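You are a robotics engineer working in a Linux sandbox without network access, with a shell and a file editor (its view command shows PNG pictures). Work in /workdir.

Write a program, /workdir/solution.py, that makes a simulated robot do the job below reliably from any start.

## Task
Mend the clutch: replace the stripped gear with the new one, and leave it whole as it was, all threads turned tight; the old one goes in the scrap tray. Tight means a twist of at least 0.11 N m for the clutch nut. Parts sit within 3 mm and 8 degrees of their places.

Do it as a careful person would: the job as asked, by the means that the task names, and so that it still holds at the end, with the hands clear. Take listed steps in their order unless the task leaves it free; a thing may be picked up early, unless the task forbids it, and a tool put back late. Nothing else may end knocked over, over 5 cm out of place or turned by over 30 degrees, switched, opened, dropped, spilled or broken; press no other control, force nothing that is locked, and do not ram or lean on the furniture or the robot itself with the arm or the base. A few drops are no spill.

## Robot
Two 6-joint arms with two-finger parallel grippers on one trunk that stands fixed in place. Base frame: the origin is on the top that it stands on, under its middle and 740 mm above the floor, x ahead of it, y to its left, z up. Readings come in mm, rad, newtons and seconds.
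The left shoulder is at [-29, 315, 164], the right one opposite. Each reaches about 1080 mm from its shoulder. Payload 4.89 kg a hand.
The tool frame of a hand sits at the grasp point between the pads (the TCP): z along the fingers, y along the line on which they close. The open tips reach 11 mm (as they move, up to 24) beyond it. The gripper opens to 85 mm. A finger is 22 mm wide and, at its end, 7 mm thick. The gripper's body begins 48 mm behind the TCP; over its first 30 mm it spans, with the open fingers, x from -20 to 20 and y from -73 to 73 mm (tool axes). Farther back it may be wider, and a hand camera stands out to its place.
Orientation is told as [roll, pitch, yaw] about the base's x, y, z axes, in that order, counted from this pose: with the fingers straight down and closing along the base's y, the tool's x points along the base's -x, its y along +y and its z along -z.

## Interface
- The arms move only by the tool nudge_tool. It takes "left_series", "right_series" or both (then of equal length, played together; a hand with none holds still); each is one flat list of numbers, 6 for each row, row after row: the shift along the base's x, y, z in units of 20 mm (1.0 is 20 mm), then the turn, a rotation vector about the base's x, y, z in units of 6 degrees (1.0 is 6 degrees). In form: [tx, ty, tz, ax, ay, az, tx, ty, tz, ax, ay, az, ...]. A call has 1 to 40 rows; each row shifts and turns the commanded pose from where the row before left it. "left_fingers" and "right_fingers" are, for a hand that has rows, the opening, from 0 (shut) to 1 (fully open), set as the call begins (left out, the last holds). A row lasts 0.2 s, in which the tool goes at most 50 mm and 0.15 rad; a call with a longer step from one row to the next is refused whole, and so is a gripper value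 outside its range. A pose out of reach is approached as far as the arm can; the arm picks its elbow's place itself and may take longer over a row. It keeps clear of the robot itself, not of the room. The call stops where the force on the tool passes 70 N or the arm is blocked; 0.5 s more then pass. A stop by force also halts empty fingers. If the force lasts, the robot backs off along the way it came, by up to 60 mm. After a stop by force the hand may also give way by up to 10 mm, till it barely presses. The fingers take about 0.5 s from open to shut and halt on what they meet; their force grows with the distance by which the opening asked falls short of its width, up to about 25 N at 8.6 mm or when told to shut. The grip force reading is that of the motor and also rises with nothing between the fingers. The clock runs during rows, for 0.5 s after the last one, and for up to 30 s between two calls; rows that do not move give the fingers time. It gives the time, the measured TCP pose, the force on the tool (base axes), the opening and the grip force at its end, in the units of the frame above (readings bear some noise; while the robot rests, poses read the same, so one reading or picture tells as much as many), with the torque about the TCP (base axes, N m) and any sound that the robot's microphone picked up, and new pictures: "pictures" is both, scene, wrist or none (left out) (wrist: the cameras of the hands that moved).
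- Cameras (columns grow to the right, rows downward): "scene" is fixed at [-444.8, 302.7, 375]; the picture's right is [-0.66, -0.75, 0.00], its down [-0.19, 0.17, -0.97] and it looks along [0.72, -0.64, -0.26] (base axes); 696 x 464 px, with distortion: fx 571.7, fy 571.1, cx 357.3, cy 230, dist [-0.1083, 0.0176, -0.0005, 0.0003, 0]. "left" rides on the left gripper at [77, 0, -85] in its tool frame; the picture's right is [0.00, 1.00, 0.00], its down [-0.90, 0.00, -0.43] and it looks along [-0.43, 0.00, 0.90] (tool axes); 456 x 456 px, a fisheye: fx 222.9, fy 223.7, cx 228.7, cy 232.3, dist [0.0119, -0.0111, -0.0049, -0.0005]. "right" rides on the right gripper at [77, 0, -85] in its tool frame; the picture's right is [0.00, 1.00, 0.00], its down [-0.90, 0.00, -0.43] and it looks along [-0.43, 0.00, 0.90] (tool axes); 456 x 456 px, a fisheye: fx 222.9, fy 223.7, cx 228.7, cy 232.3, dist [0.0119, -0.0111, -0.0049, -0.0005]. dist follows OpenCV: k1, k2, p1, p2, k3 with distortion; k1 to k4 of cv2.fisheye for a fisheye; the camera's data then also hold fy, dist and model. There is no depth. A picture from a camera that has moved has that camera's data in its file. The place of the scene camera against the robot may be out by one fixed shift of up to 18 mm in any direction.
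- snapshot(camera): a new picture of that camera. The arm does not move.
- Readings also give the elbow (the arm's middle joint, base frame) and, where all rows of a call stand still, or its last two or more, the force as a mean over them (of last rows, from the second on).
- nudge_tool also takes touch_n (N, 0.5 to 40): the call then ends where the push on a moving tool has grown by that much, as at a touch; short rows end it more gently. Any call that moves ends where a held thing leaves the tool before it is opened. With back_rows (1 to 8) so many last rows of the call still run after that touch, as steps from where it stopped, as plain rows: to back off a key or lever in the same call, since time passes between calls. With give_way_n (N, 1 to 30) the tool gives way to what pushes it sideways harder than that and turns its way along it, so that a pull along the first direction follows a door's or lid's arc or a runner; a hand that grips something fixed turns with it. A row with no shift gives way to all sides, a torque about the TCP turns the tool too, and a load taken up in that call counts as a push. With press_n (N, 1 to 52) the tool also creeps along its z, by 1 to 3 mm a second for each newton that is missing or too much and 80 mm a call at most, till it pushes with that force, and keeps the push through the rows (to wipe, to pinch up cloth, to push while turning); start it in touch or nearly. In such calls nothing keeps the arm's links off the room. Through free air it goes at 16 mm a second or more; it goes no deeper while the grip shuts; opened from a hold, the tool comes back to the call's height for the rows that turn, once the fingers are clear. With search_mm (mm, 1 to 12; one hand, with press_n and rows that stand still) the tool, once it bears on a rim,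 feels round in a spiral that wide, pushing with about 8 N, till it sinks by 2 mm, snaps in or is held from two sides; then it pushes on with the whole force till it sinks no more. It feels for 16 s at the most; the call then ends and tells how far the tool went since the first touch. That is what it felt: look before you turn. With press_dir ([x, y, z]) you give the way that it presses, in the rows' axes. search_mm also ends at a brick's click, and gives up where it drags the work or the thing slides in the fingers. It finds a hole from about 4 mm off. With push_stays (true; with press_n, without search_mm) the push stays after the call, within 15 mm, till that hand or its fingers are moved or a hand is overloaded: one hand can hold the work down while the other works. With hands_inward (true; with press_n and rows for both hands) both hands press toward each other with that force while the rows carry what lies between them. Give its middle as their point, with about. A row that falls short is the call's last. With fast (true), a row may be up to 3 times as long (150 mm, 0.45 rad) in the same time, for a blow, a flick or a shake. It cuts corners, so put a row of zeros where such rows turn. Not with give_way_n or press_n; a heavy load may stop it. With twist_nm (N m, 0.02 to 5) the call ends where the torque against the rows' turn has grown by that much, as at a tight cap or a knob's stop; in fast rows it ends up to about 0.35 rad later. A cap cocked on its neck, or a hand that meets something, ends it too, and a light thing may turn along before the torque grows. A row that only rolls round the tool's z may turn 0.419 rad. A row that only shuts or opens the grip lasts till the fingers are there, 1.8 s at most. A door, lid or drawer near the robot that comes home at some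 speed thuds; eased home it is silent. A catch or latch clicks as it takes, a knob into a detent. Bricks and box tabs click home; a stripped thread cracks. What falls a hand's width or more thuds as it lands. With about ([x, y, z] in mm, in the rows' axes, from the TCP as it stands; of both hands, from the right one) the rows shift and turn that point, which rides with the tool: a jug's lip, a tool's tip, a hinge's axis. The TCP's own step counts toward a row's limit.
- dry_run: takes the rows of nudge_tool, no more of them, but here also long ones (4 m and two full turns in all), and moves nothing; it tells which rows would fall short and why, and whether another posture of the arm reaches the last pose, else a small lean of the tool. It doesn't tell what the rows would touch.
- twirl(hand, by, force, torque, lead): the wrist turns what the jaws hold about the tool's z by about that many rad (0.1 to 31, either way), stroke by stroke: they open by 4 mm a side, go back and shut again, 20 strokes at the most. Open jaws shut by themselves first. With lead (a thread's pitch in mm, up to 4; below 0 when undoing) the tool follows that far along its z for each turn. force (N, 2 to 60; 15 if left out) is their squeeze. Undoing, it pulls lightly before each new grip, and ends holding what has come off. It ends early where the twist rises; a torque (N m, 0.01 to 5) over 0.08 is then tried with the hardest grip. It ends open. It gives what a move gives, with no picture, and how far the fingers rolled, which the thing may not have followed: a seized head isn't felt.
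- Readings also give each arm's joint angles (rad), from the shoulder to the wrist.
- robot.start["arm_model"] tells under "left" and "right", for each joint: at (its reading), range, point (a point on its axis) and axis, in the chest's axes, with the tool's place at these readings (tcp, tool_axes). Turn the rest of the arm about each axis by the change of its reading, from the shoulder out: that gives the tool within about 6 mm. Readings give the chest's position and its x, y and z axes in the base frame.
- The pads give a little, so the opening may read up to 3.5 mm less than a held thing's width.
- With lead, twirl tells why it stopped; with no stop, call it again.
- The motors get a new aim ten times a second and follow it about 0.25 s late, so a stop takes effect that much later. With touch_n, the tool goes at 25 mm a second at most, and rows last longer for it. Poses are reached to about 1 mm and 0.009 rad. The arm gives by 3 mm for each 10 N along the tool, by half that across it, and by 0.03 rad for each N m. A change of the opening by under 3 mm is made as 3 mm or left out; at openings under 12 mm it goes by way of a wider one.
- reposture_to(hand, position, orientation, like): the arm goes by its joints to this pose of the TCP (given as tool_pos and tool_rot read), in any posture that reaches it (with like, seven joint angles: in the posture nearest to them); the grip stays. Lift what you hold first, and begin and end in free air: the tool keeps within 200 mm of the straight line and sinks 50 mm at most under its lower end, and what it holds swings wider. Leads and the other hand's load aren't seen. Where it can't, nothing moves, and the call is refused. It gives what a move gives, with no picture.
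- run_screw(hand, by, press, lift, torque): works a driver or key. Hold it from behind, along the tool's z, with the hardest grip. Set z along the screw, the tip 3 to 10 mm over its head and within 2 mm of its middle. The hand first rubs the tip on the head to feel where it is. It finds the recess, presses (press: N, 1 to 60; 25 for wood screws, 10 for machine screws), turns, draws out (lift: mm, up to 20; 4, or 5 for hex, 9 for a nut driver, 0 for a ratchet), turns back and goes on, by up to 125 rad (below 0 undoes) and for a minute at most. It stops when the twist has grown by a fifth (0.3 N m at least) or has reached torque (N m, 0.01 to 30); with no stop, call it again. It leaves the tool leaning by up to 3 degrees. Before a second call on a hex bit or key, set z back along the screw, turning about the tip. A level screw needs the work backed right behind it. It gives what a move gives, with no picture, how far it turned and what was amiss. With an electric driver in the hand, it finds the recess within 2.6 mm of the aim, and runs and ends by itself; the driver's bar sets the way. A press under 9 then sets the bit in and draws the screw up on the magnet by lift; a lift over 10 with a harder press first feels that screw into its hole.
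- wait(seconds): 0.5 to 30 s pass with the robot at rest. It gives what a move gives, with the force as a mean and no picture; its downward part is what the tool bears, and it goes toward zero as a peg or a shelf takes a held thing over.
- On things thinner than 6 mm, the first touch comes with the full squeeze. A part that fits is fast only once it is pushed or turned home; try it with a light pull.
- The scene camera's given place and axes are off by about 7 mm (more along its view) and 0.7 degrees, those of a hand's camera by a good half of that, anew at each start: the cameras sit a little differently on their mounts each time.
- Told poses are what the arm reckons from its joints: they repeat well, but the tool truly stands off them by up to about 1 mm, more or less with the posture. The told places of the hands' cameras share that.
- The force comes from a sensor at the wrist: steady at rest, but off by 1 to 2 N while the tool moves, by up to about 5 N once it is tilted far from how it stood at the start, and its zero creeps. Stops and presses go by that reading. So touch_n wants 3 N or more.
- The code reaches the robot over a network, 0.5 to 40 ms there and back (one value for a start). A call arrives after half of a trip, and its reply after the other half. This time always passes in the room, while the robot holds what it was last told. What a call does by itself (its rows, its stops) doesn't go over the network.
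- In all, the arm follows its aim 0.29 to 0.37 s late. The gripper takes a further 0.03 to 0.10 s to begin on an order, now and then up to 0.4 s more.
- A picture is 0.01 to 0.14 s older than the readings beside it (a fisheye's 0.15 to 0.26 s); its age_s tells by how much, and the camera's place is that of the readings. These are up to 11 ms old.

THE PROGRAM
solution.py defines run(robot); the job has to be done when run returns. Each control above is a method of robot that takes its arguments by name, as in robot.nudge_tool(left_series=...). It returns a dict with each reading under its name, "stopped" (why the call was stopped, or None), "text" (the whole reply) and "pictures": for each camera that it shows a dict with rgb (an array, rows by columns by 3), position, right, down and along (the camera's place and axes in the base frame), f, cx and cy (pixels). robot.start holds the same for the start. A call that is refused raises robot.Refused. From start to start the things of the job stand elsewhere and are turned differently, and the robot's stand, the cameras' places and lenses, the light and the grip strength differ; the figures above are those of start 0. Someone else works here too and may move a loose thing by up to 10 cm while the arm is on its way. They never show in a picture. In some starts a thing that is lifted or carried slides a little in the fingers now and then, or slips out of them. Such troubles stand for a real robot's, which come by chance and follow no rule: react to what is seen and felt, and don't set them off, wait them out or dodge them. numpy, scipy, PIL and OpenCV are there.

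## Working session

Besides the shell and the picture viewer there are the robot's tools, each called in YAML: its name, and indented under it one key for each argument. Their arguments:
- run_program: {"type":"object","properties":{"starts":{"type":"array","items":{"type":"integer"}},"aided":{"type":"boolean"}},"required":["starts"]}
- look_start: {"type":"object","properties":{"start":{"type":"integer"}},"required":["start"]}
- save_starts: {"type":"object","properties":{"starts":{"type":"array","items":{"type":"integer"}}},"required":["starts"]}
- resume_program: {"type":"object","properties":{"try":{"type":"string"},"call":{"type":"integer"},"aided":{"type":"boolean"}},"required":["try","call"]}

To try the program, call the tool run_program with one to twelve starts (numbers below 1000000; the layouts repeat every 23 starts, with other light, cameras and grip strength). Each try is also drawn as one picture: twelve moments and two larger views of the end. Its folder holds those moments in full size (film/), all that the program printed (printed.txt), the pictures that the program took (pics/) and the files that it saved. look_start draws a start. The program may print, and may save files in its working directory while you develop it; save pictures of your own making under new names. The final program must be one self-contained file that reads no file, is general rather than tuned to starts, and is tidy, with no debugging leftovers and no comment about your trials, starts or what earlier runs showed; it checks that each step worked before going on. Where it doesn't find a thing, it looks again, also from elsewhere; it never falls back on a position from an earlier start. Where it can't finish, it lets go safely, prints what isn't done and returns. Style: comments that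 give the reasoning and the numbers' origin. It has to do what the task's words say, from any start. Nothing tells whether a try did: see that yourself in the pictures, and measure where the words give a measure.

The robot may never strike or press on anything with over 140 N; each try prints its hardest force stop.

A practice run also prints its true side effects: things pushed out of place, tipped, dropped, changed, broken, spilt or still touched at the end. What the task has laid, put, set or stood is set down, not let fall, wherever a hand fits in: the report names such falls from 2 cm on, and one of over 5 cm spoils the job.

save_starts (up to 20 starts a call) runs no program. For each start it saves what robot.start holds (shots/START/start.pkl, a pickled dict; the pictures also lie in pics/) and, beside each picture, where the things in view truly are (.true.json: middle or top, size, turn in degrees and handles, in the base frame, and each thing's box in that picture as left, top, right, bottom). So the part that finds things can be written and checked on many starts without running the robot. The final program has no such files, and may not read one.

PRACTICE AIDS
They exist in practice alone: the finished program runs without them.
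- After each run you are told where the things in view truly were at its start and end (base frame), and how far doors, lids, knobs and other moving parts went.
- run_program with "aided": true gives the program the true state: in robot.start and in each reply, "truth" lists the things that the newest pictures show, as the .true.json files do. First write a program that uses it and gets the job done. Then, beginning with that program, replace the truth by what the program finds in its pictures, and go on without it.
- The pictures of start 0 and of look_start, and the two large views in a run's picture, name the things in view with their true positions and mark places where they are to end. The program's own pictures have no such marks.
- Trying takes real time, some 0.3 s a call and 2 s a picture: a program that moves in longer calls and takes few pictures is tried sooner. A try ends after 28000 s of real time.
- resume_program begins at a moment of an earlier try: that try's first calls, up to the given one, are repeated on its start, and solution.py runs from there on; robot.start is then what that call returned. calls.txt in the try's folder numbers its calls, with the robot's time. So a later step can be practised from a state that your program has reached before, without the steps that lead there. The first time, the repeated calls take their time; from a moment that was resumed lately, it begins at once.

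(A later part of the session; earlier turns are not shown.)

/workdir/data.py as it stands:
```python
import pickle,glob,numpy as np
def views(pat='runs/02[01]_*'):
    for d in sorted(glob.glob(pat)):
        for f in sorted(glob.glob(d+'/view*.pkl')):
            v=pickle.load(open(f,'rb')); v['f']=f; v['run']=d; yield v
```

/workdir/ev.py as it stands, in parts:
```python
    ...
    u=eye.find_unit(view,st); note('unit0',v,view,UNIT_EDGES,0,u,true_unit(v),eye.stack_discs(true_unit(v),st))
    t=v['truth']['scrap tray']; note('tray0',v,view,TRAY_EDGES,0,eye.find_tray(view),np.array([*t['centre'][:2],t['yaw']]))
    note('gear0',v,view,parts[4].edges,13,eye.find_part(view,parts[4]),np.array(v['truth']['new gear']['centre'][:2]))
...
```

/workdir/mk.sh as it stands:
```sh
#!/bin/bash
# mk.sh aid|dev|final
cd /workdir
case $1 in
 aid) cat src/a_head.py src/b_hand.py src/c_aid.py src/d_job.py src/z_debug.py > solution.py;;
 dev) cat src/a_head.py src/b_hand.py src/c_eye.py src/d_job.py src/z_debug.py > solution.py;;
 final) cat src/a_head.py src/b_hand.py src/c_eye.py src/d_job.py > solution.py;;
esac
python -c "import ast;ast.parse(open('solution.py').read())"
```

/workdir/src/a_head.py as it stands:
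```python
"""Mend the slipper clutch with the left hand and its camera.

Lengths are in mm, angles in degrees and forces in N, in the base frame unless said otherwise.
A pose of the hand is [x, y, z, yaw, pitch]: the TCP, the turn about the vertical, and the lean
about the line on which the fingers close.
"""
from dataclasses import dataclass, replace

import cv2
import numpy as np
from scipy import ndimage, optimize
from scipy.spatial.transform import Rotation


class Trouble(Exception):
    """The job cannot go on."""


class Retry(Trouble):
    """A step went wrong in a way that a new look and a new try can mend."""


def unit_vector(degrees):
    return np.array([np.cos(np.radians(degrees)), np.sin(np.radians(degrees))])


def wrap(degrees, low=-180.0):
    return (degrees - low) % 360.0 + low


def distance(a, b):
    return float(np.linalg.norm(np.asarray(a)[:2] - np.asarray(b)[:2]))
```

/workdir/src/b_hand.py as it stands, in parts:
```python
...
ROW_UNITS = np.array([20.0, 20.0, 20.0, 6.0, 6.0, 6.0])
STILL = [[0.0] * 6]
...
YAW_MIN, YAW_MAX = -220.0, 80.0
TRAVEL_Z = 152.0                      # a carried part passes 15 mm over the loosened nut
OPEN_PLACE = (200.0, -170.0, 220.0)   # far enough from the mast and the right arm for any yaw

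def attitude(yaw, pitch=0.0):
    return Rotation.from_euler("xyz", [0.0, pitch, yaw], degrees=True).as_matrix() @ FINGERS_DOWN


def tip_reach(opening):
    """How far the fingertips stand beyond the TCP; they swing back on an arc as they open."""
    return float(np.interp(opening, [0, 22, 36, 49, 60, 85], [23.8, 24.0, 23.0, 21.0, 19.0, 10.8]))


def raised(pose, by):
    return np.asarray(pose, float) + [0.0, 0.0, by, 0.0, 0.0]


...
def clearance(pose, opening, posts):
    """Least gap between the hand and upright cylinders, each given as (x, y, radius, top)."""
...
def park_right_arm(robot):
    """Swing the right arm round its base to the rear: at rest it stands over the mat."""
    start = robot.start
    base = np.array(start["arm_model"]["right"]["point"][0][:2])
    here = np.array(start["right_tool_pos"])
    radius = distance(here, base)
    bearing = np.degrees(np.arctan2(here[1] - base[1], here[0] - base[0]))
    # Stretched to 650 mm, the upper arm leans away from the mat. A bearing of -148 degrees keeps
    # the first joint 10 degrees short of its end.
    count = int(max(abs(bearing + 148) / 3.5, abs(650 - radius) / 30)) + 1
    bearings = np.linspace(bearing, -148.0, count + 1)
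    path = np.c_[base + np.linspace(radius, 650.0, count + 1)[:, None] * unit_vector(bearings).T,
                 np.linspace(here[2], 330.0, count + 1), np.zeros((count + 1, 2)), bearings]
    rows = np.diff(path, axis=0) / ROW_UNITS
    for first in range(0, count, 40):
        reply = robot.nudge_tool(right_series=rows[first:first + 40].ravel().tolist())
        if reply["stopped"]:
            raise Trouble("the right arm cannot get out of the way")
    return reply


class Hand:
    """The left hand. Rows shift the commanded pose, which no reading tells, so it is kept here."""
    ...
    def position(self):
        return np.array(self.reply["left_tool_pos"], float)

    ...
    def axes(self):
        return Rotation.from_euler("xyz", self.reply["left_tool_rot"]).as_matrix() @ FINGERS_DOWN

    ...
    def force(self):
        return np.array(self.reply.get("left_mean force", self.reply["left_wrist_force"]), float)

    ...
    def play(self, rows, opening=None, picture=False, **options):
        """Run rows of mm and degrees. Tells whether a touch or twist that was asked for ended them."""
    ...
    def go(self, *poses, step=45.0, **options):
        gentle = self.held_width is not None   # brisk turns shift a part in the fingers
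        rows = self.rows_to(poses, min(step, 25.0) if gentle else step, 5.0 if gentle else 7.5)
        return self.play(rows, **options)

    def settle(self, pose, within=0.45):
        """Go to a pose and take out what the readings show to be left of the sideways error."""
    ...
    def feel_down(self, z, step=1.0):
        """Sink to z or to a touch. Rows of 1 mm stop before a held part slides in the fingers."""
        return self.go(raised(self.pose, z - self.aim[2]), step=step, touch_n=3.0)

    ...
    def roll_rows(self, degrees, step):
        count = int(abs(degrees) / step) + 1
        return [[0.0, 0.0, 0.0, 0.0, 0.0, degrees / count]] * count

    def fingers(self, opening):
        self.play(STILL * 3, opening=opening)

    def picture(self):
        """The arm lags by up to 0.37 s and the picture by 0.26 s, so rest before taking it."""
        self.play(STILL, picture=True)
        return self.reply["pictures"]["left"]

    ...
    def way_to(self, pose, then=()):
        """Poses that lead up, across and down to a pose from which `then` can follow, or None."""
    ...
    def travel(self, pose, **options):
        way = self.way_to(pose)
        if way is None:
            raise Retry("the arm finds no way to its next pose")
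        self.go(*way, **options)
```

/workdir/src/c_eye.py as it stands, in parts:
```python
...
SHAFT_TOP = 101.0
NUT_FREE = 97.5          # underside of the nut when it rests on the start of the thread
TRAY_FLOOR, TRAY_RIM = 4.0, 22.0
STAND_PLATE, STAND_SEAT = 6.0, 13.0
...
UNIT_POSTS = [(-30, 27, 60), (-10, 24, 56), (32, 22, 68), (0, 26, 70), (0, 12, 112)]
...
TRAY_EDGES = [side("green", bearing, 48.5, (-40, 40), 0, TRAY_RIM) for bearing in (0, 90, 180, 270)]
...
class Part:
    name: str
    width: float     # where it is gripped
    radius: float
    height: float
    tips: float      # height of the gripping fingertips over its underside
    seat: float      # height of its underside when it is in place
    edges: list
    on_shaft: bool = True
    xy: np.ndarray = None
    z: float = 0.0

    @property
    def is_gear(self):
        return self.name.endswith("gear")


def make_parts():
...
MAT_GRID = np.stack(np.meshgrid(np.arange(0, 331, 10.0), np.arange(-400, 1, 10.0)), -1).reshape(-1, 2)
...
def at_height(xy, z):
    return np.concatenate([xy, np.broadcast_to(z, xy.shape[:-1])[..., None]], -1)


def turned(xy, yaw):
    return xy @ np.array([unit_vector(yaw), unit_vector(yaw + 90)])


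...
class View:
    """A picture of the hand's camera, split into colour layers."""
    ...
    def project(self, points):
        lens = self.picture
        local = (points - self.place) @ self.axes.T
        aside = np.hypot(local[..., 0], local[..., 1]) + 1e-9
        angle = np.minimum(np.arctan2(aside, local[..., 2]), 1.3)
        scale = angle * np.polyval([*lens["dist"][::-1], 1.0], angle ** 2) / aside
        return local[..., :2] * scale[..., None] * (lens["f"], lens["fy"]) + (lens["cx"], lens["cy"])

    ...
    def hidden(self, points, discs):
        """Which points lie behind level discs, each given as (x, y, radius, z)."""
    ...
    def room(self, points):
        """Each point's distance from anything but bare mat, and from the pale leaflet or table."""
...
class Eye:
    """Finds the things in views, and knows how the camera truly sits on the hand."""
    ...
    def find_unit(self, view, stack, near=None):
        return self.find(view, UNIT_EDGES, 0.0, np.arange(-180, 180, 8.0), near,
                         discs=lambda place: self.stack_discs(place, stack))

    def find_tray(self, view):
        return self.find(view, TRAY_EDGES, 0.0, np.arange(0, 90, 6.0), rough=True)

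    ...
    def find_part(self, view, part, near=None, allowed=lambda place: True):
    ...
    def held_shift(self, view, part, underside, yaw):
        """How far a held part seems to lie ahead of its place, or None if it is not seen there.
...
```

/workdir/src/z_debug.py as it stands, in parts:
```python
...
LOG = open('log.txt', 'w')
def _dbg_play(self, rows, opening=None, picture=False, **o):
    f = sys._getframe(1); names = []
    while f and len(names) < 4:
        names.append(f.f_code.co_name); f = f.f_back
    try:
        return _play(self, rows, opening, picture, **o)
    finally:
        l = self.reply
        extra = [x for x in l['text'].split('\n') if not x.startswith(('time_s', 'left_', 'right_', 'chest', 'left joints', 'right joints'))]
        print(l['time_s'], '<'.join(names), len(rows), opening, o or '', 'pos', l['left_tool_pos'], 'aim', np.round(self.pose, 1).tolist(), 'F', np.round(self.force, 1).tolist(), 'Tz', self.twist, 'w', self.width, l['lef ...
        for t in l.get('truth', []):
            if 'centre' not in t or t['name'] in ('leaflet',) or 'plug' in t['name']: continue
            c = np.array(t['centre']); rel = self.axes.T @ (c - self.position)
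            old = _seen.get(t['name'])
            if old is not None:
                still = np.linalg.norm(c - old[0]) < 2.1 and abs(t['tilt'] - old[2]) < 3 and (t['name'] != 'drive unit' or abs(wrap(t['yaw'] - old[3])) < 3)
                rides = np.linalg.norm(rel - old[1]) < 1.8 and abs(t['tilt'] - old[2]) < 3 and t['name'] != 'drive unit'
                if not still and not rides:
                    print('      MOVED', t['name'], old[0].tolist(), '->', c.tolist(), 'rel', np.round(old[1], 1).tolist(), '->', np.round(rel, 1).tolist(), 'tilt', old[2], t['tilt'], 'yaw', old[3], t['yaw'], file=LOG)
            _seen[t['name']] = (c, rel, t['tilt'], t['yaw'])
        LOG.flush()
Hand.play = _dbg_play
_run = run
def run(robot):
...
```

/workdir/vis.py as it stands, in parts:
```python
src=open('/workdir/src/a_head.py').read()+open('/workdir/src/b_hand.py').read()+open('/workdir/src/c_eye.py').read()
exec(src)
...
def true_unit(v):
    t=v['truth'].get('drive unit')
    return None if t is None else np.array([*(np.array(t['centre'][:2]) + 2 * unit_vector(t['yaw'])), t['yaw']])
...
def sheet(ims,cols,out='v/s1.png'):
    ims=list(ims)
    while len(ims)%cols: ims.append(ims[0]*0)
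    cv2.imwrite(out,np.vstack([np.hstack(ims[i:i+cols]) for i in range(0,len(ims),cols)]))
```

```bash
cd /workdir && cp src/d_job.py src/d_job_old.py.bak && python - <<'E'
s=open('src/b_hand.py').read()
def rep(a,b):
    global s
    assert a in s,a
    s=s.replace(a,b)
rep('''    path = np.c_[base + np.linspace(radius, 650.0, count + 1)[:, None] * unit_vector(bearings).T,
                 np.linspace(here[2], 330.0, count + 1), np.zeros((count + 1, 2)), bearings]
    rows = np.diff(path, axis=0) / ROW_UNITS
    for first in range(0, count, 40):
''','''    path = np.c_[base + np.linspace(radius, 650.0, count + 1)[:, None] * unit_vector(bearings).T,
                 np.zeros((count + 1, 3)), bearings]
    rise = [[0.0, 0.0, max(CLEAR_Z - here[2], 0.0) / 5, 0.0, 0.0, 0.0]] * 5 + STILL
    rows = np.vstack([rise, np.diff(path, axis=0)]) / ROW_UNITS
    for first in range(0, len(rows), 40):
''')
rep('''out of the way")
    return reply
''','''out of the way")
''')
rep("OPEN_PLACE =","CLEAR_Z = 330.0                       # the fingertips pass 40 mm over the leaflet\nOPEN_PLACE =")
open('src/b_hand.py','w').write(s)
s=open('src/c_eye.py').read()
rep('''    z: float = 0.0

''','''    z: float = 0.0
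    regrips: int = 0

''')
open('src/c_eye.py','w').write(s)
E
cat > src/d_job.py <<'E'


# ---------------------------------------------------------------------------------------------
# The job
# ---------------------------------------------------------------------------------------------

ATTEMPTS = 8
SURVEY_POSES = [(200, -180, CLEAR_Z, 0, 0), (150, -180, CLEAR_Z, -90, 0), (170, -300, 300, -180, 0),
                (220, -80, 220, 0, 0), (230, -300, 220, 0, 0), (120, -200, 220, 0, 0), (110, -180, 220, -200, 0)]
PITCHES = (0.0, -8.0, 8.0, -16.0, 16.0, -24.0, 24.0)   # leaning, the hand reaches places beside the robot
ROBOT_POSTS = [(0.0, 0.0, 60.0, 100.0), (60.0, -420.0, 100.0, 100.0)]   # the mast and the right arm's base
# The unit lies loose, and turns on the mat under 0.0054 N m for each newton that bears on it. Shut
# fingertips that press on the nut hold it still, and slip at about 0.0047 N m for each newton:
# with this press at 0.23 N m, which is twice the twist asked for and does the thread no harm.
NUT_PRESS = 48.0
TIGHT = 0.16           # N m; the 0.11 asked for, and the noise of the reading under that press
FREE_TURNS = 6.3       # the thread has a pitch of 1 mm, and takes the nut for 5.5 mm


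def yaws_near(yaw, spacing=20):
    """All usable yaws, the nearest to the given one first."""
    return sorted(np.arange(YAW_MIN, YAW_MAX + 1, spacing), key=lambda other: abs(other - yaw))


class Job:
    def __init__(self, robot):
        self.robot = robot
        self.hand = Hand(robot)
        self.eye = Eye()
        self.nut, self.spring, self.plate, self.old_gear, self.new_gear = self.parts = make_parts()
        self.unit = None       # x and y of the shaft, and the bearing of the motor from it
        self.home = None       # the same, for where the unit belongs
        self.tray = None       # x, y and yaw
        self.stand = None      # x and y
        self.overview = None
        self.carried = None    # the part that should be in the hand
        self.held = None       # the middle of its underside, in the tool frame
        self.nut_top = None    # TCP height at which the shut fingers touch the tight nut
        self.turns = 0.0       # how far the nut is undone

    # ----- knowing where things are -----

    def view(self):
        return self.eye.view(self.hand.picture())

    def stack(self):
        return [part for part in self.parts if part.on_shaft]

    def first_way(self, poses, then=lambda pose: ()):
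        for pose in poses:
            way = self.hand.way_to(pose, then(np.asarray(pose, float)))
            if way is not None:
                return np.asarray(pose, float), way
        raise Retry("the arm reaches none of the poses that would do")

    def look_at(self, xy, yaws, z=TRAVEL_Z, back=40.0):
        """View a place from close by. With the hand 40 mm beyond it, a held part does not hide it."""
        poses = [[*(xy[:2] + beyond * unit_vector(yaw)), height, yaw, 0.0]
                 for height in (z, z + 70) for yaw in yaws for beyond in (back, back - 40, back + 40)]
        self.hand.go(*self.first_way(poses)[1])
        return self.view()

    def survey(self, *finders):
        """Look from above, and from elsewhere if need be, until each finder has found its thing."""
        for pose in SURVEY_POSES:
            way = self.hand.way_to(pose)
            if way is None:
                continue
            self.hand.go(*way)
            view = self.view()
            if pose == SURVEY_POSES[0] or self.overview is None:
                self.overview = view
            finders = [finder for finder in finders if not finder(view)]
            if not finders:
                return True
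        return False

    def spot_unit(self, view, near=None):
        found = self.eye.find_unit(view, self.stack(), near)
        if found is None:
            return False
        # The work itself shifts the unit by a few millimetres between looks; more is someone else's doing.
        if self.home is None or distance(found, self.unit) > 25:
            self.home = found.copy()
        self.unit = found
        return True

    def spot_tray(self, view):
        found = self.eye.find_tray(view)
        self.tray = self.tray if found is None else found
        return found is not None

    def in_tray(self, xy, margin=0.0):
        return self.tray is not None and np.abs(turned(xy - self.tray[:2], -self.tray[2])).max() < 46 - margin

    def spot_part(self, view, part, near=None):
        posts = np.array(ROBOT_POSTS + self.unit_posts() + self.part_posts(but=part))

        def free(place):
            return (np.all(np.linalg.norm(posts[:, :2] - place[:2], axis=1) > posts[:, 2])
                    and not view.hidden(at_height(place[None, :2], part.z + part.height), posts)[0])

        found = self.eye.find_part(view, part, near, free)
        if found is None:
            return False
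        on_stand = part is self.new_gear and self.eye.on_stand(view, found)
        z = STAND_SEAT if on_stand else TRAY_FLOOR if self.in_tray(found) else 0.0
        # At another height than was thought, the same sight line meets it elsewhere.
        part.xy = found + (view.place[:2] - found) * (z - part.z) / (view.place[2] - part.z - part.height)
        part.z = z
        if on_stand:
            self.stand = part.xy
        return True

    def find_things(self, *parts):
        finders = [lambda view, part=part: self.unit is not None and self.spot_part(view, part) for part in parts]
        if not self.survey(self.spot_unit, self.spot_tray, *finders):
            names = [part.name for part in parts] + ["drive unit", "scrap tray"]
            raise Trouble("one of these is not to be found: " + ", ".join(names))

    def look_at_unit(self, yaws):
        """Measure the unit from close by, until two looks agree: someone may just be moving it."""
        for _ in range(ATTEMPTS):
            before = self.unit
            view = self.look_at(before, yaws)
            if not self.spot_unit(view, before):
                self.find_things()
            elif distance(self.unit, before) < 4:
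                return view
        raise Trouble("the drive unit cannot be measured")

    def calibrate(self):
        """The camera sits up to a centimetre off its given place. Views from all sides tell how."""
        views, places = [], []
        for yaw, z, back in ((60, 220, 40), (-30, TRAVEL_Z, 40), (-30, TRAVEL_Z, -20), (-120, 220, 80),
                             (-120, TRAVEL_Z, 40), (-210, TRAVEL_Z, 40), (-210, TRAVEL_Z, -20)):
            view = self.look_at(self.unit, yaws_near(yaw)[:5], z, back)
            place = self.eye.find_unit(view, self.stack(), self.unit)
            if place is not None:
                views.append(view)
                places.append(place)
        unit = self.eye.calibrate(views, places, self.stack()) if len(views) >= 5 else None
        if unit is None:
            raise Retry("the views of the drive unit do not agree")
        self.unit, self.home = unit, unit.copy()
        self.find_things(self.new_gear)

    def unit_posts(self, place=None):
        place = self.unit if place is None else place
        return [(*(place[:2] + along * unit_vector(place[2])), radius, top) for along, radius, top in UNIT_POSTS]

    def part_posts(self, but=None):
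        return [(*part.xy, part.radius, part.z + part.height)
                for part in self.parts if part.xy is not None and part is not but]

    def other_posts(self, but=None):
        """What stands on the mat besides the unit, as upright cylinders (x, y, radius, top)."""
        rim = np.vstack([edge.points for edge in TRAY_EDGES])[::4]
        posts = [(*point, 3.0, TRAY_RIM) for point in turned(rim, self.tray[2]) + self.tray[:2]]
        return posts + [(*self.stand, 45.0, STAND_PLATE)] + self.part_posts(but)

    # ----- poses for gripping -----

    def grip_pose(self, part, xy, z, yaw, pitch=0.0):
        """The pose in which the fingers hold a part whose underside is at z."""
        dip = 11 * abs(np.sin(np.radians(pitch)))   # a leaning finger's corner is lower than its middle
        tips = max(z + part.tips, 1.5) + dip
        return np.array([*([*xy[:2], tips] - tip_reach(part.width) * attitude(yaw, pitch)[:, 2]), yaw, pitch])

    def shaft_yaws(self, part):
        """Yaws for work on the shaft. Fingers round a gear have to keep away from the pinion."""
        if not part.is_gear:
            return yaws_near(self.hand.pose[3])
        yaws = [wrap(self.unit[2] + half + off, YAW_MIN) for off in (0, 15, -15, 30, -30) for half in (0, 180)]
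        return [yaw for yaw in yaws if yaw <= YAW_MAX]

    def table_poses(self, part, xy, z, pitches, yaw):
        """Grip poses for a part off the unit: upright ones with room to spare and near the yaw first."""
        posts = np.array(self.unit_posts() + self.other_posts(but=part))
        posts = posts[np.linalg.norm(posts[:, :2] - xy, axis=1) < 160]
        for pitch in pitches:
            poses = [self.grip_pose(part, xy, z, other, pitch) for other in yaws_near(yaw, 15)]
            gaps = [min(clearance(pose, part.width + 14, posts), 5.0) for pose in poses]
            yield from (poses[i] for i in np.argsort(np.negative(gaps), kind="stable") if gaps[i] > 0)

    # ----- taking parts -----

    def close_on(self, part, pose):
        """Sink round a part with open fingers and grip it. Tells the force reading with empty fingers."""
        hand = self.hand
        if hand.feel_down(pose[2], step=4.0):
            raise Retry(f"the fingers met something on their way to the {part.name}")
        empty = hand.weigh()
        hand.fingers(0)
        if abs(hand.width - part.width) > 3:
            raise Retry(f"the fingers did not find the {part.name}")
        hand.held_width = hand.width
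        return empty

    def note_grip(self, part, xy, z):
        self.held = self.hand.axes.T @ (np.array([*xy[:2], z]) - self.hand.position)
        self.held[1] = 0.0   # closing fingers centre a part between them
        self.carried, part.on_shaft, part.xy = part, False, None

    def take_from_shaft(self, part):
        hand = self.hand
        z = NUT_FREE if part is self.nut else part.seat
        self.look_at_unit(self.shaft_yaws(part))
        pose, _ = self.first_way([self.grip_pose(part, self.unit, z, yaw) for yaw in self.shaft_yaws(part)])
        hand.go(raised(pose, TRAVEL_Z - pose[2]), raised(pose, 20), opening=part.width + 14)
        empty = self.close_on(part, pose)
        # The parts weigh next to nothing and the unit 4.5 N, so a short lift tells if it hangs on.
        hand.go(raised(pose, 3), step=2.0)
        if hand.weigh() - empty > 2.5:
            hand.go(pose, step=2.0)
            if part is self.nut:
                self.turns -= 1.0
            raise Retry(f"the {part.name} still holds on to the shaft")
        self.note_grip(part, self.unit, z + 3)
        hand.rise(hand.aim[2] + SHAFT_TOP + 4 - z, step=5.0)   # slowly: the bore has little play

    def take_from_table(self, part):
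        hand = self.hand
        yaw = hand.pose[3]
        for _ in range(ATTEMPTS):
            hovers = (raised(pose, 45) for pose in self.table_poses(part, part.xy, part.z, PITCHES, yaw))
            hover, way = self.first_way(hovers, lambda pose: [raised(pose, -45)])
            hand.go(*way, opening=part.width + 14)
            before = part.xy
            if not self.spot_part(self.view(), part, before):
                self.find_things(part)
                if distance(part.xy, before) < 10:   # it is there, but cannot be seen from that side
                    yaw = wrap(hover[3] + 100, YAW_MIN)
            elif distance(part.xy, before) < 4:
                pose = self.grip_pose(part, part.xy, part.z, *hover[3:])
                hand.go(raised(pose, 25))
                self.close_on(part, pose)
                self.note_grip(part, part.xy, part.z)
                hand.rise(hand.aim[2] + 15, step=5.0)
                return
        raise Trouble(f"the {part.name} cannot be measured")

    # ----- putting parts down -----

    def held_pose(self, xy, z, yaw, pitch=0.0):
        """The pose that brings the held part's underside to the given place."""
        return np.array([*([*xy[:2], z] - attitude(yaw, pitch) @ self.held), yaw, pitch])

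    def release(self, part, room):
        # Opened a little at first, the pads guide a part that has crept up between them.
        self.hand.fingers(self.hand.width + 3.5)
        self.hand.fingers(part.width + room)
        self.carried = None

    def set_down(self, part, xy, z, poses, room=10.0):
        hand = self.hand
        hovers = (self.held_pose(xy, z + 25, *pose[3:]) for pose in poses)
        hover, way = self.first_way(hovers, lambda pose: [raised(pose, -27)])
        hand.go(*way)
        # A part that has slid in the fingers touches a little sooner, or the fingertips touch first.
        if hand.feel_down(hover[2] - 15, step=3.0) or not hand.feel_down(hover[2] - 32 - part.tips):
            raise Retry(f"the {part.name} did not meet the surface where it should")
        self.release(part, room)
        part.xy, part.z = np.array(xy[:2]), z
        hand.go(raised(hand.pose, 45), step=15.0)

    def free_spots(self, part):
        """Bare places on the mat, near the unit but with room for the hand, the best first."""
        posts = np.array(self.unit_posts() + self.other_posts(but=part))
        gaps = (np.linalg.norm(MAT_GRID[:, None] - posts[:, :2], axis=2) - posts[:, 2]).min(axis=1)
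        bare, from_pale = self.overview.room(MAT_GRID)
        good = (gaps > part.radius + 20) & (bare > part.radius + 8) & (from_pale > 35)
        good &= np.linalg.norm(MAT_GRID - self.tray[:2], axis=1) > 70
        # To turn freely, the hand needs this much room from things, leaflet, mast and right arm.
        lacks = [part.radius + 50 - gaps, 70 - from_pale, 150 - np.linalg.norm(MAT_GRID - ROBOT_POSTS[0][:2], axis=1),
                 220 - np.linalg.norm(MAT_GRID - ROBOT_POSTS[1][:2], axis=1)]
        cost = np.linalg.norm(MAT_GRID - self.unit[:2], axis=1) + 3 * np.maximum(lacks, 0).sum(axis=0)
        return MAT_GRID[good][np.argsort(cost[good])]

    def lay_aside(self, part):
        hand = self.hand
        pitch = min(PITCHES, key=lambda other: abs(other - hand.pose[4]))
        for xy in self.free_spots(part)[:120:4]:
            # The place has to suit the hand as it leans now, and upright fingers later on.
            poses, upright = (list(self.table_poses(part, xy, 0.0, [lean], hand.pose[3]))[:4] for lean in (pitch, 0.0))
            if all(any(hand.way_to(pose) for pose in some) for some in (poses, upright)):
                self.set_down(part, xy, 0.0, poses)
                return
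        raise Trouble(f"there is no room for the {part.name}")

    def scrap(self, part):
        for _ in range(ATTEMPTS):
            before = self.tray
            if not self.spot_tray(self.look_at(before, yaws_near(self.hand.pose[3]), back=70.0)):
                self.find_things()
            if distance(self.tray, before) < 6:
                break
        poses = self.table_poses(part, self.tray[:2], TRAY_FLOOR, [0.0], self.hand.pose[3])
        self.set_down(part, self.tray, TRAY_FLOOR, poses, room=7.0)

    def check_grip(self, part, view):
        """Have a part taken anew if the fingers lean or it has slid in them: the bore must meet the shaft."""
        hand = self.hand
        shift = self.eye.held_shift(view, part, hand.position + hand.axes @ self.held, hand.pose[3])
        # Past the third time the fault is more likely the picture's, and touch has to tell.
        if (shift is None or abs(shift) > 2.0) and part.regrips < 3:
            part.regrips += 1
            raise Retry(f"the {part.name} has slid in the fingers")

    def mount(self, part):
        """Thread the held part onto the shaft and lower it to its seat."""
        hand = self.hand
        if abs(hand.pose[4]) > 3:
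            self.lay_aside(part)
            self.take_from_table(part)
        seat = NUT_FREE if part is self.nut else part.seat
        for attempt in range(3):
            self.check_grip(part, self.look_at_unit(self.shaft_yaws(part)))
            # Each new attempt turns a gear by half a tooth, in case it stood on the pinion's teeth.
            hovers = (self.held_pose(self.unit, SHAFT_TOP + 5, yaw - 3.5 * attempt) for yaw in self.shaft_yaws(part))
            hover, _ = self.first_way(hovers, lambda pose: [raised(pose, seat - SHAFT_TOP - 5)])
            hand.go(raised(hover, TRAVEL_Z - hover[2]))
            hand.settle(hover)
            level = hover[2] - SHAFT_TOP - 5   # TCP height less the height of the part's underside
            if hand.feel_down(level + SHAFT_TOP - 6) and hand.position[2] > level + SHAFT_TOP - 2.8:
                # It stands on the chamfers: a light press lets it slide to the middle.
                hand.play(STILL * 5, press_n=6.0, give_way_n=1.0)
                if hand.position[2] > level + SHAFT_TOP - 2.5:
                    hand.rise(TRAVEL_Z)
                    continue
            if part is not self.nut:
                hand.feel_down(level + seat + 4, step=2.0)
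                hand.feel_down(level + seat - 4)
            if hand.position[2] < level + seat + 2.5:
                self.release(part, 10.0)
                part.on_shaft = True
                hand.rise(TRAVEL_Z, step=15.0)
                return
            hand.rise(TRAVEL_Z, step=5.0)
        raise Retry(f"the {part.name} did not go down the shaft")

    def take_off(self, part):
        """Bring a part from the shaft to the mat, or the stripped gear to the tray."""
        if part is self.nut and part.on_shaft:
            self.run_nut(FREE_TURNS)
        if part.on_shaft:
            self.take_from_shaft(part)
        elif part is self.old_gear and not self.in_tray(part.xy, part.radius):
            self.take_from_table(part)
        if self.carried:
            (self.scrap if part is self.old_gear else self.lay_aside)(part)

    def put_on(self, part):
        if not part.on_shaft:
            self.take_from_table(part)
            self.mount(part)

    # ----- the nut -----

    def free_yaws(self, xy):
        """The longest run of yaws through which the hand can turn the nut at a place."""
        usable = [yaw for yaw in np.arange(YAW_MIN, YAW_MAX + 1, 20) if self.hand.way_to([*xy[:2], 112.0, yaw, 0.0])]
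        run = max(np.split(usable, np.flatnonzero(np.diff(usable) > 20) + 1), key=len)
        if len(run) < 6:
            raise Retry("the hand has no room to turn the nut")
        return run[0] + 5, run[-1] - 5

    def touch_nut(self, yaw):
        """Set the shut fingers on top of the nut and tell the height of the TCP."""
        hand = self.hand
        self.look_at_unit(yaws_near(yaw))
        over = np.array([*self.unit[:2], 140.0, yaw, 0.0])
        hand.travel(raised(over, TRAVEL_Z - over[2]), opening=0)
        hand.settle(over, within=0.7)
        if not hand.feel_down(124.0):   # the tight nut is met near 129
            raise Retry("the nut is not under the fingers")
        return hand.position[2]

    def press_on_nut(self):
        hand = self.hand
        hand.play(STILL * 4, press_n=NUT_PRESS, push_stays=True)
        # The arm gives sideways by 1.5 mm for each 10 N; yielding that much leaves a straight push.
        hand.play([[*(0.15 * hand.force[:2]), 0, 0, 0, 0]] + STILL * 2, press_n=NUT_PRESS, push_stays=True)

    def twist_nut(self, degrees, count):
        """Turn the pressing fingertips on in small steps, and tell the mean twist against them."""
        twists = []
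        for _ in range(count):
            self.hand.play(self.hand.roll_rows(degrees, 3.0), press_n=NUT_PRESS, push_stays=True)
            twists.append(-np.sign(degrees) * self.hand.twist)
        return np.mean(twists)

    def loosen_nut(self):
        hand = self.hand
        top = self.touch_nut(self.free_yaws(self.unit)[0])
        self.nut_top = top - self.turns
        self.press_on_nut()
        hand.play(hand.roll_rows(50.0, 10.0), press_n=NUT_PRESS, push_stays=True)
        if self.twist_nut(5.0, 2) > 0.12:
            raise Retry("the nut does not come loose")
        self.turns += 60 / 360
        hand.rise(TRAVEL_Z)

    def run_nut(self, turns):
        """Run the loose nut, stroke by stroke, until it is undone by so many turns."""
        if abs(turns - self.turns) < 0.05:
            return
        hand = self.hand
        low, high = self.free_yaws(self.unit)
        start, way = (low, 1) if turns > self.turns else (high, -1)
        self.look_at_unit(yaws_near(start))
        hand.travel([*self.unit[:2], TRAVEL_Z, start, 0.0], opening=self.nut.width + 12)
        while way * (turns - self.turns) > 0.05:
            if abs(start - hand.pose[3]) > 10:
                hand.play(hand.roll_rows(start - hand.pose[3], 23.0))
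            hand.go([*self.unit[:2], 121.0 + min(self.turns, 5.5), start, 0.0], step=10.0)
            hand.fingers(0)
            if abs(hand.width - self.nut.width) > 3:
                raise Retry("the fingers did not find the nut")
            # The light press keeps the unit from turning along, and the nut on its thread.
            sweep = way * min(high - low, 360 * abs(turns - self.turns))
            hand.play(STILL * 2 + hand.roll_rows(sweep, 23.0), press_n=7.0)
            self.turns += sweep / 360
            self.unit = np.append(hand.position[:2], self.unit[2])
            hand.fingers(self.nut.width + 12)
        hand.rise(TRAVEL_Z)

    def tighten_nut(self):
        """Run the nut down to near its seat, by its height, and turn it home under the fingertips."""
        hand = self.hand
        for _ in range(ATTEMPTS):
            if self.turns > 1.3:
                self.run_nut(0.9)
            low, high = self.free_yaws(self.unit)
            self.turns = self.touch_nut(high) - self.nut_top
            if self.turns <= 1.3:
                self.press_on_nut()
                while hand.pose[3] > low + 35:
                    hand.play(hand.roll_rows(low + 25 - hand.pose[3], 10.0),
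                              press_n=NUT_PRESS, push_stays=True, twist_nm=0.12)
                    if self.twist_nut(-5.0, 4) > TIGHT:
                        hand.rise(TRAVEL_Z)
                        return
                self.turns = 0.0
            hand.rise(TRAVEL_Z)
        raise Trouble("the nut does not get tight")

    # ----- the unit as a whole -----

    def carry_unit(self, goal):
        """Lift the unit by its tight nut, just clear of the mat, and set it down at the goal."""
        hand = self.hand
        turn = wrap(goal[2] - self.unit[2])
        yaws = [yaw for yaw in yaws_near(hand.pose[3], 30) if YAW_MIN <= yaw + turn <= YAW_MAX]

        def at_goal(pose):
            return self.grip_pose(self.nut, goal, self.nut.seat, pose[3] + turn, pose[4])

        hovers = (raised(self.grip_pose(self.nut, self.unit, self.nut.seat, yaw, pitch), 25)
                  for pitch in PITCHES for yaw in yaws)
        hover, way = self.first_way(hovers, lambda pose: [raised(pose, -27), raised(at_goal(pose), -2)])
        hand.go(*way, opening=self.nut.width + 14)
        pose = raised(hover, -25)
        self.close_on(self.nut, pose)
        hand.go(raised(pose, 7), raised(at_goal(pose), 7), step=4.0)
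        self.unit = np.array(goal, float)
        hand.feel_down(pose[2] - 2)
        hand.fingers(self.nut.width + 14)
        hand.rise(TRAVEL_Z, step=15.0)
        self.look_at_unit(yaws_near(hand.pose[3]))
        if distance(self.unit, goal) > 10:
            raise Retry("the drive unit did not come along")

    def workable(self, xy, margin):
        """Whether upright fingers get down to the gear all round a place, whichever way they face."""
        return all(self.hand.way_to([*(xy + margin * unit_vector(bearing)), 78.0, yaw, 0.0])
                   for bearing, yaw in ((0, 60), (90, -30), (180, -120), (270, -210)))

    def make_room(self):
        """Close behind the mast or beside the right arm, the arm cannot stand upright over the unit."""
        self.look_at_unit(yaws_near(self.hand.pose[3]))
        if self.workable(self.unit[:2], 8.0):
            return
        others = np.array(self.other_posts() + ROBOT_POSTS)
        for reach in (25, 40, 60, 80, 110):
            for bearing in range(0, 360, 30):
                shift = np.append(reach * unit_vector(bearing), 0.0)
                posts = np.array([post for share in (0.5, 1.0) for post in self.unit_posts(self.unit + share * shift)])
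                gaps = np.linalg.norm(posts[:, None, :2] - others[:, :2], axis=2) - posts[:, 2:3] - others[:, 2]
                goal = self.unit + shift
                if gaps.min() > 0 and goal[0] > 0 and self.workable(goal[:2], 16.0):
                    self.carry_unit(goal)
                    return
        raise Trouble("the hand has no room to work on the drive unit")

    def put_unit_back(self):
        self.look_at_unit(yaws_near(self.hand.pose[3]))
        if distance(self.unit, self.home) > 18 or abs(wrap(self.unit[2] - self.home[2])) > 14:
            self.carry_unit(self.home)

    # ----- the whole -----

    def check_scrap(self):
        self.hand.fingers(85)
        self.find_things(self.old_gear)
        if not self.in_tray(self.old_gear.xy, self.old_gear.radius - 3):
            self.take_off(self.old_gear)
            raise Retry("the stripped gear was not in the tray")

    def recover(self):
        """Get the hand empty and free, and find out anew where everything is."""
        hand, part = self.hand, self.carried
        if part and hand.held_width:
            hand.rise(TRAVEL_Z, step=5.0)
            self.lay_aside(part)
        else:
            hand.fingers(hand.width + 10)
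            hand.rise(TRAVEL_Z, step=15.0)
        self.find_things()
        if self.carried:   # it has fallen
            part.z = 0.0
            self.find_things(part)
            self.carried = None

    def persist(self, step, *arguments):
        for attempt in range(ATTEMPTS):
            try:
                if attempt:
                    self.recover()
                return step(*arguments)
            except Retry as why:
                print(f"{why}; trying again")
        raise Trouble("trying again did not help")

    def let_go(self):
        hand = self.hand
        if self.carried and hand.held_width:
            try:
                hand.rise(TRAVEL_Z, step=5.0)
                self.lay_aside(self.carried)
            except Trouble:
                hand.feel_down(20.0, step=3.0)
        hand.fingers(hand.width + 10)
        hand.rise(CLEAR_Z, step=15.0)

    def begin(self):
        self.hand.rise(CLEAR_Z)
        self.find_things(self.new_gear)

    def steps(self):
        return [("find the things", self.begin), ("check the camera", self.calibrate), ("make room", self.make_room),
                ("loosen the nut", self.loosen_nut),
                *((f"take off the {part.name}", self.take_off, part)
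                  for part in (self.nut, self.spring, self.plate, self.old_gear)),
                *((f"put on the {part.name}", self.put_on, part)
                  for part in (self.new_gear, self.plate, self.spring, self.nut)),
                ("tighten the nut", self.tighten_nut), ("put the unit back", self.put_unit_back),
                ("see that the stripped gear is in the tray", self.check_scrap)]


def run(robot):
    job = Job(robot)
    steps = job.steps()
    try:
        park_right_arm(robot)
        while steps:
            job.persist(*steps[0][1:])
            steps.pop(0)
        print("The clutch is mended.")
    except (Trouble, robot.Refused) as why:
        print(f"Stopped, as {why}. Not done: {'; '.join(step[0] for step in steps)}.")
        try:
            job.let_go()
        except (Trouble, robot.Refused) as why:
            print(f"The hand could not get clear, as {why}.")
E
python - <<'E'
s=open('/workdir/src/b_hand.py').read()
s=s.replace('''    def picture(self):''','''    def weigh(self):
        """The load that hangs on the hand, plus the sensor's zero."""
        self.play(STILL * 3)
        return -self.force[2]

    def picture(self):''')
open('/workdir/src/b_hand.py','w').write(s)
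s=open('/workdir/src/z_debug.py').read()
s=s.replace("t['name'] in ('leaflet',) or ","").replace("(t['name'] != 'drive unit' or abs","(t['name'] not in ('drive unit', 'leaflet') or abs").replace("np.linalg.norm(c - old[0]) < 2.1","np.linalg.norm(c - old[0]) < 2.6")
s=s.replace("_run = run",'''import pickle
_n = [0]
_view = Job.view
def _dbg_view(self):
    w = _view(self); h = self.hand; _n[0] += 1
    f = sys._getframe(1)
    who = f.f_back.f_code.co_name if f.f_code.co_name == 'look_at' else f.f_code.co_name
    pickle.dump(dict(pic=w.picture, p=h.position, R=h.axes, width=h.width, held=h.held_width, who=who, t=h.reply['time_s'], mount=self.eye.mount,
                     truth={t['name']: t for t in h.reply.get('truth', []) if 'centre' in t}), open(f'view{_n[0]:03d}.pkl', 'wb'))
    print('   view', _n[0], who, file=LOG)
    return w
Job.view = _dbg_view
def _trace(cls, name):
    fn = getattr(cls, name)
    def wrapped(self, *a, **k):
        r = fn(self, *a, **k)
        names = [x.name for x in a if isinstance(x, Part)]
        print('   =', name, *names, None if r is None else np.round(r, 2).tolist(), *([np.round(self.mount, 1).tolist()] if name == 'calibrate' else []), file=LOG)
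        return r
    setattr(cls, name, wrapped)
for _k in ('find_unit', 'find_tray', 'find_part', 'held_shift', 'calibrate'): _trace(Eye, _k)
for _k in ('touch_nut', 'twist_nut'): _trace(Job, _k)
_print = print
def print(*a, **k):
    _print(*a, **k)
    if 'file' not in k: _print('PRINT', *a, file=LOG); LOG.flush()
_run = run''')
open('/workdir/src/z_debug.py','w').write(s)
E
./mk.sh dev; cat > room.py <<'E'
from vis import *
M=pickle.load(open('mounts2.pkl','rb')); ims=[]
G=np.stack(np.meshgrid(np.arange(-58,338,2.),np.arange(-488,118,2.),indexing='ij'),-1)
for v in views():
    if v['f'].endswith('001.pkl'):
        w=View(v['pic'],M[v['run']]); b,p=[a.reshape(G.shape[:2]) for a in w.room(G.reshape(-1,2))]
        px=w.project(at_height(G,0.)).astype(np.float32); im=cv2.remap(v['pic']['rgb'],px[...,0],px[...,1],1)[:,:,::-1].copy()
        im[(b>19)&(p>35),1]=190; im[(b>32)&(p>70),2]=255; im[p==0,0]=255
        ims.append(cv2.resize(im,None,fx=1.5,fy=1.5))
sheet(ims,3)
E
python room.py
```

```text
(no output)
```

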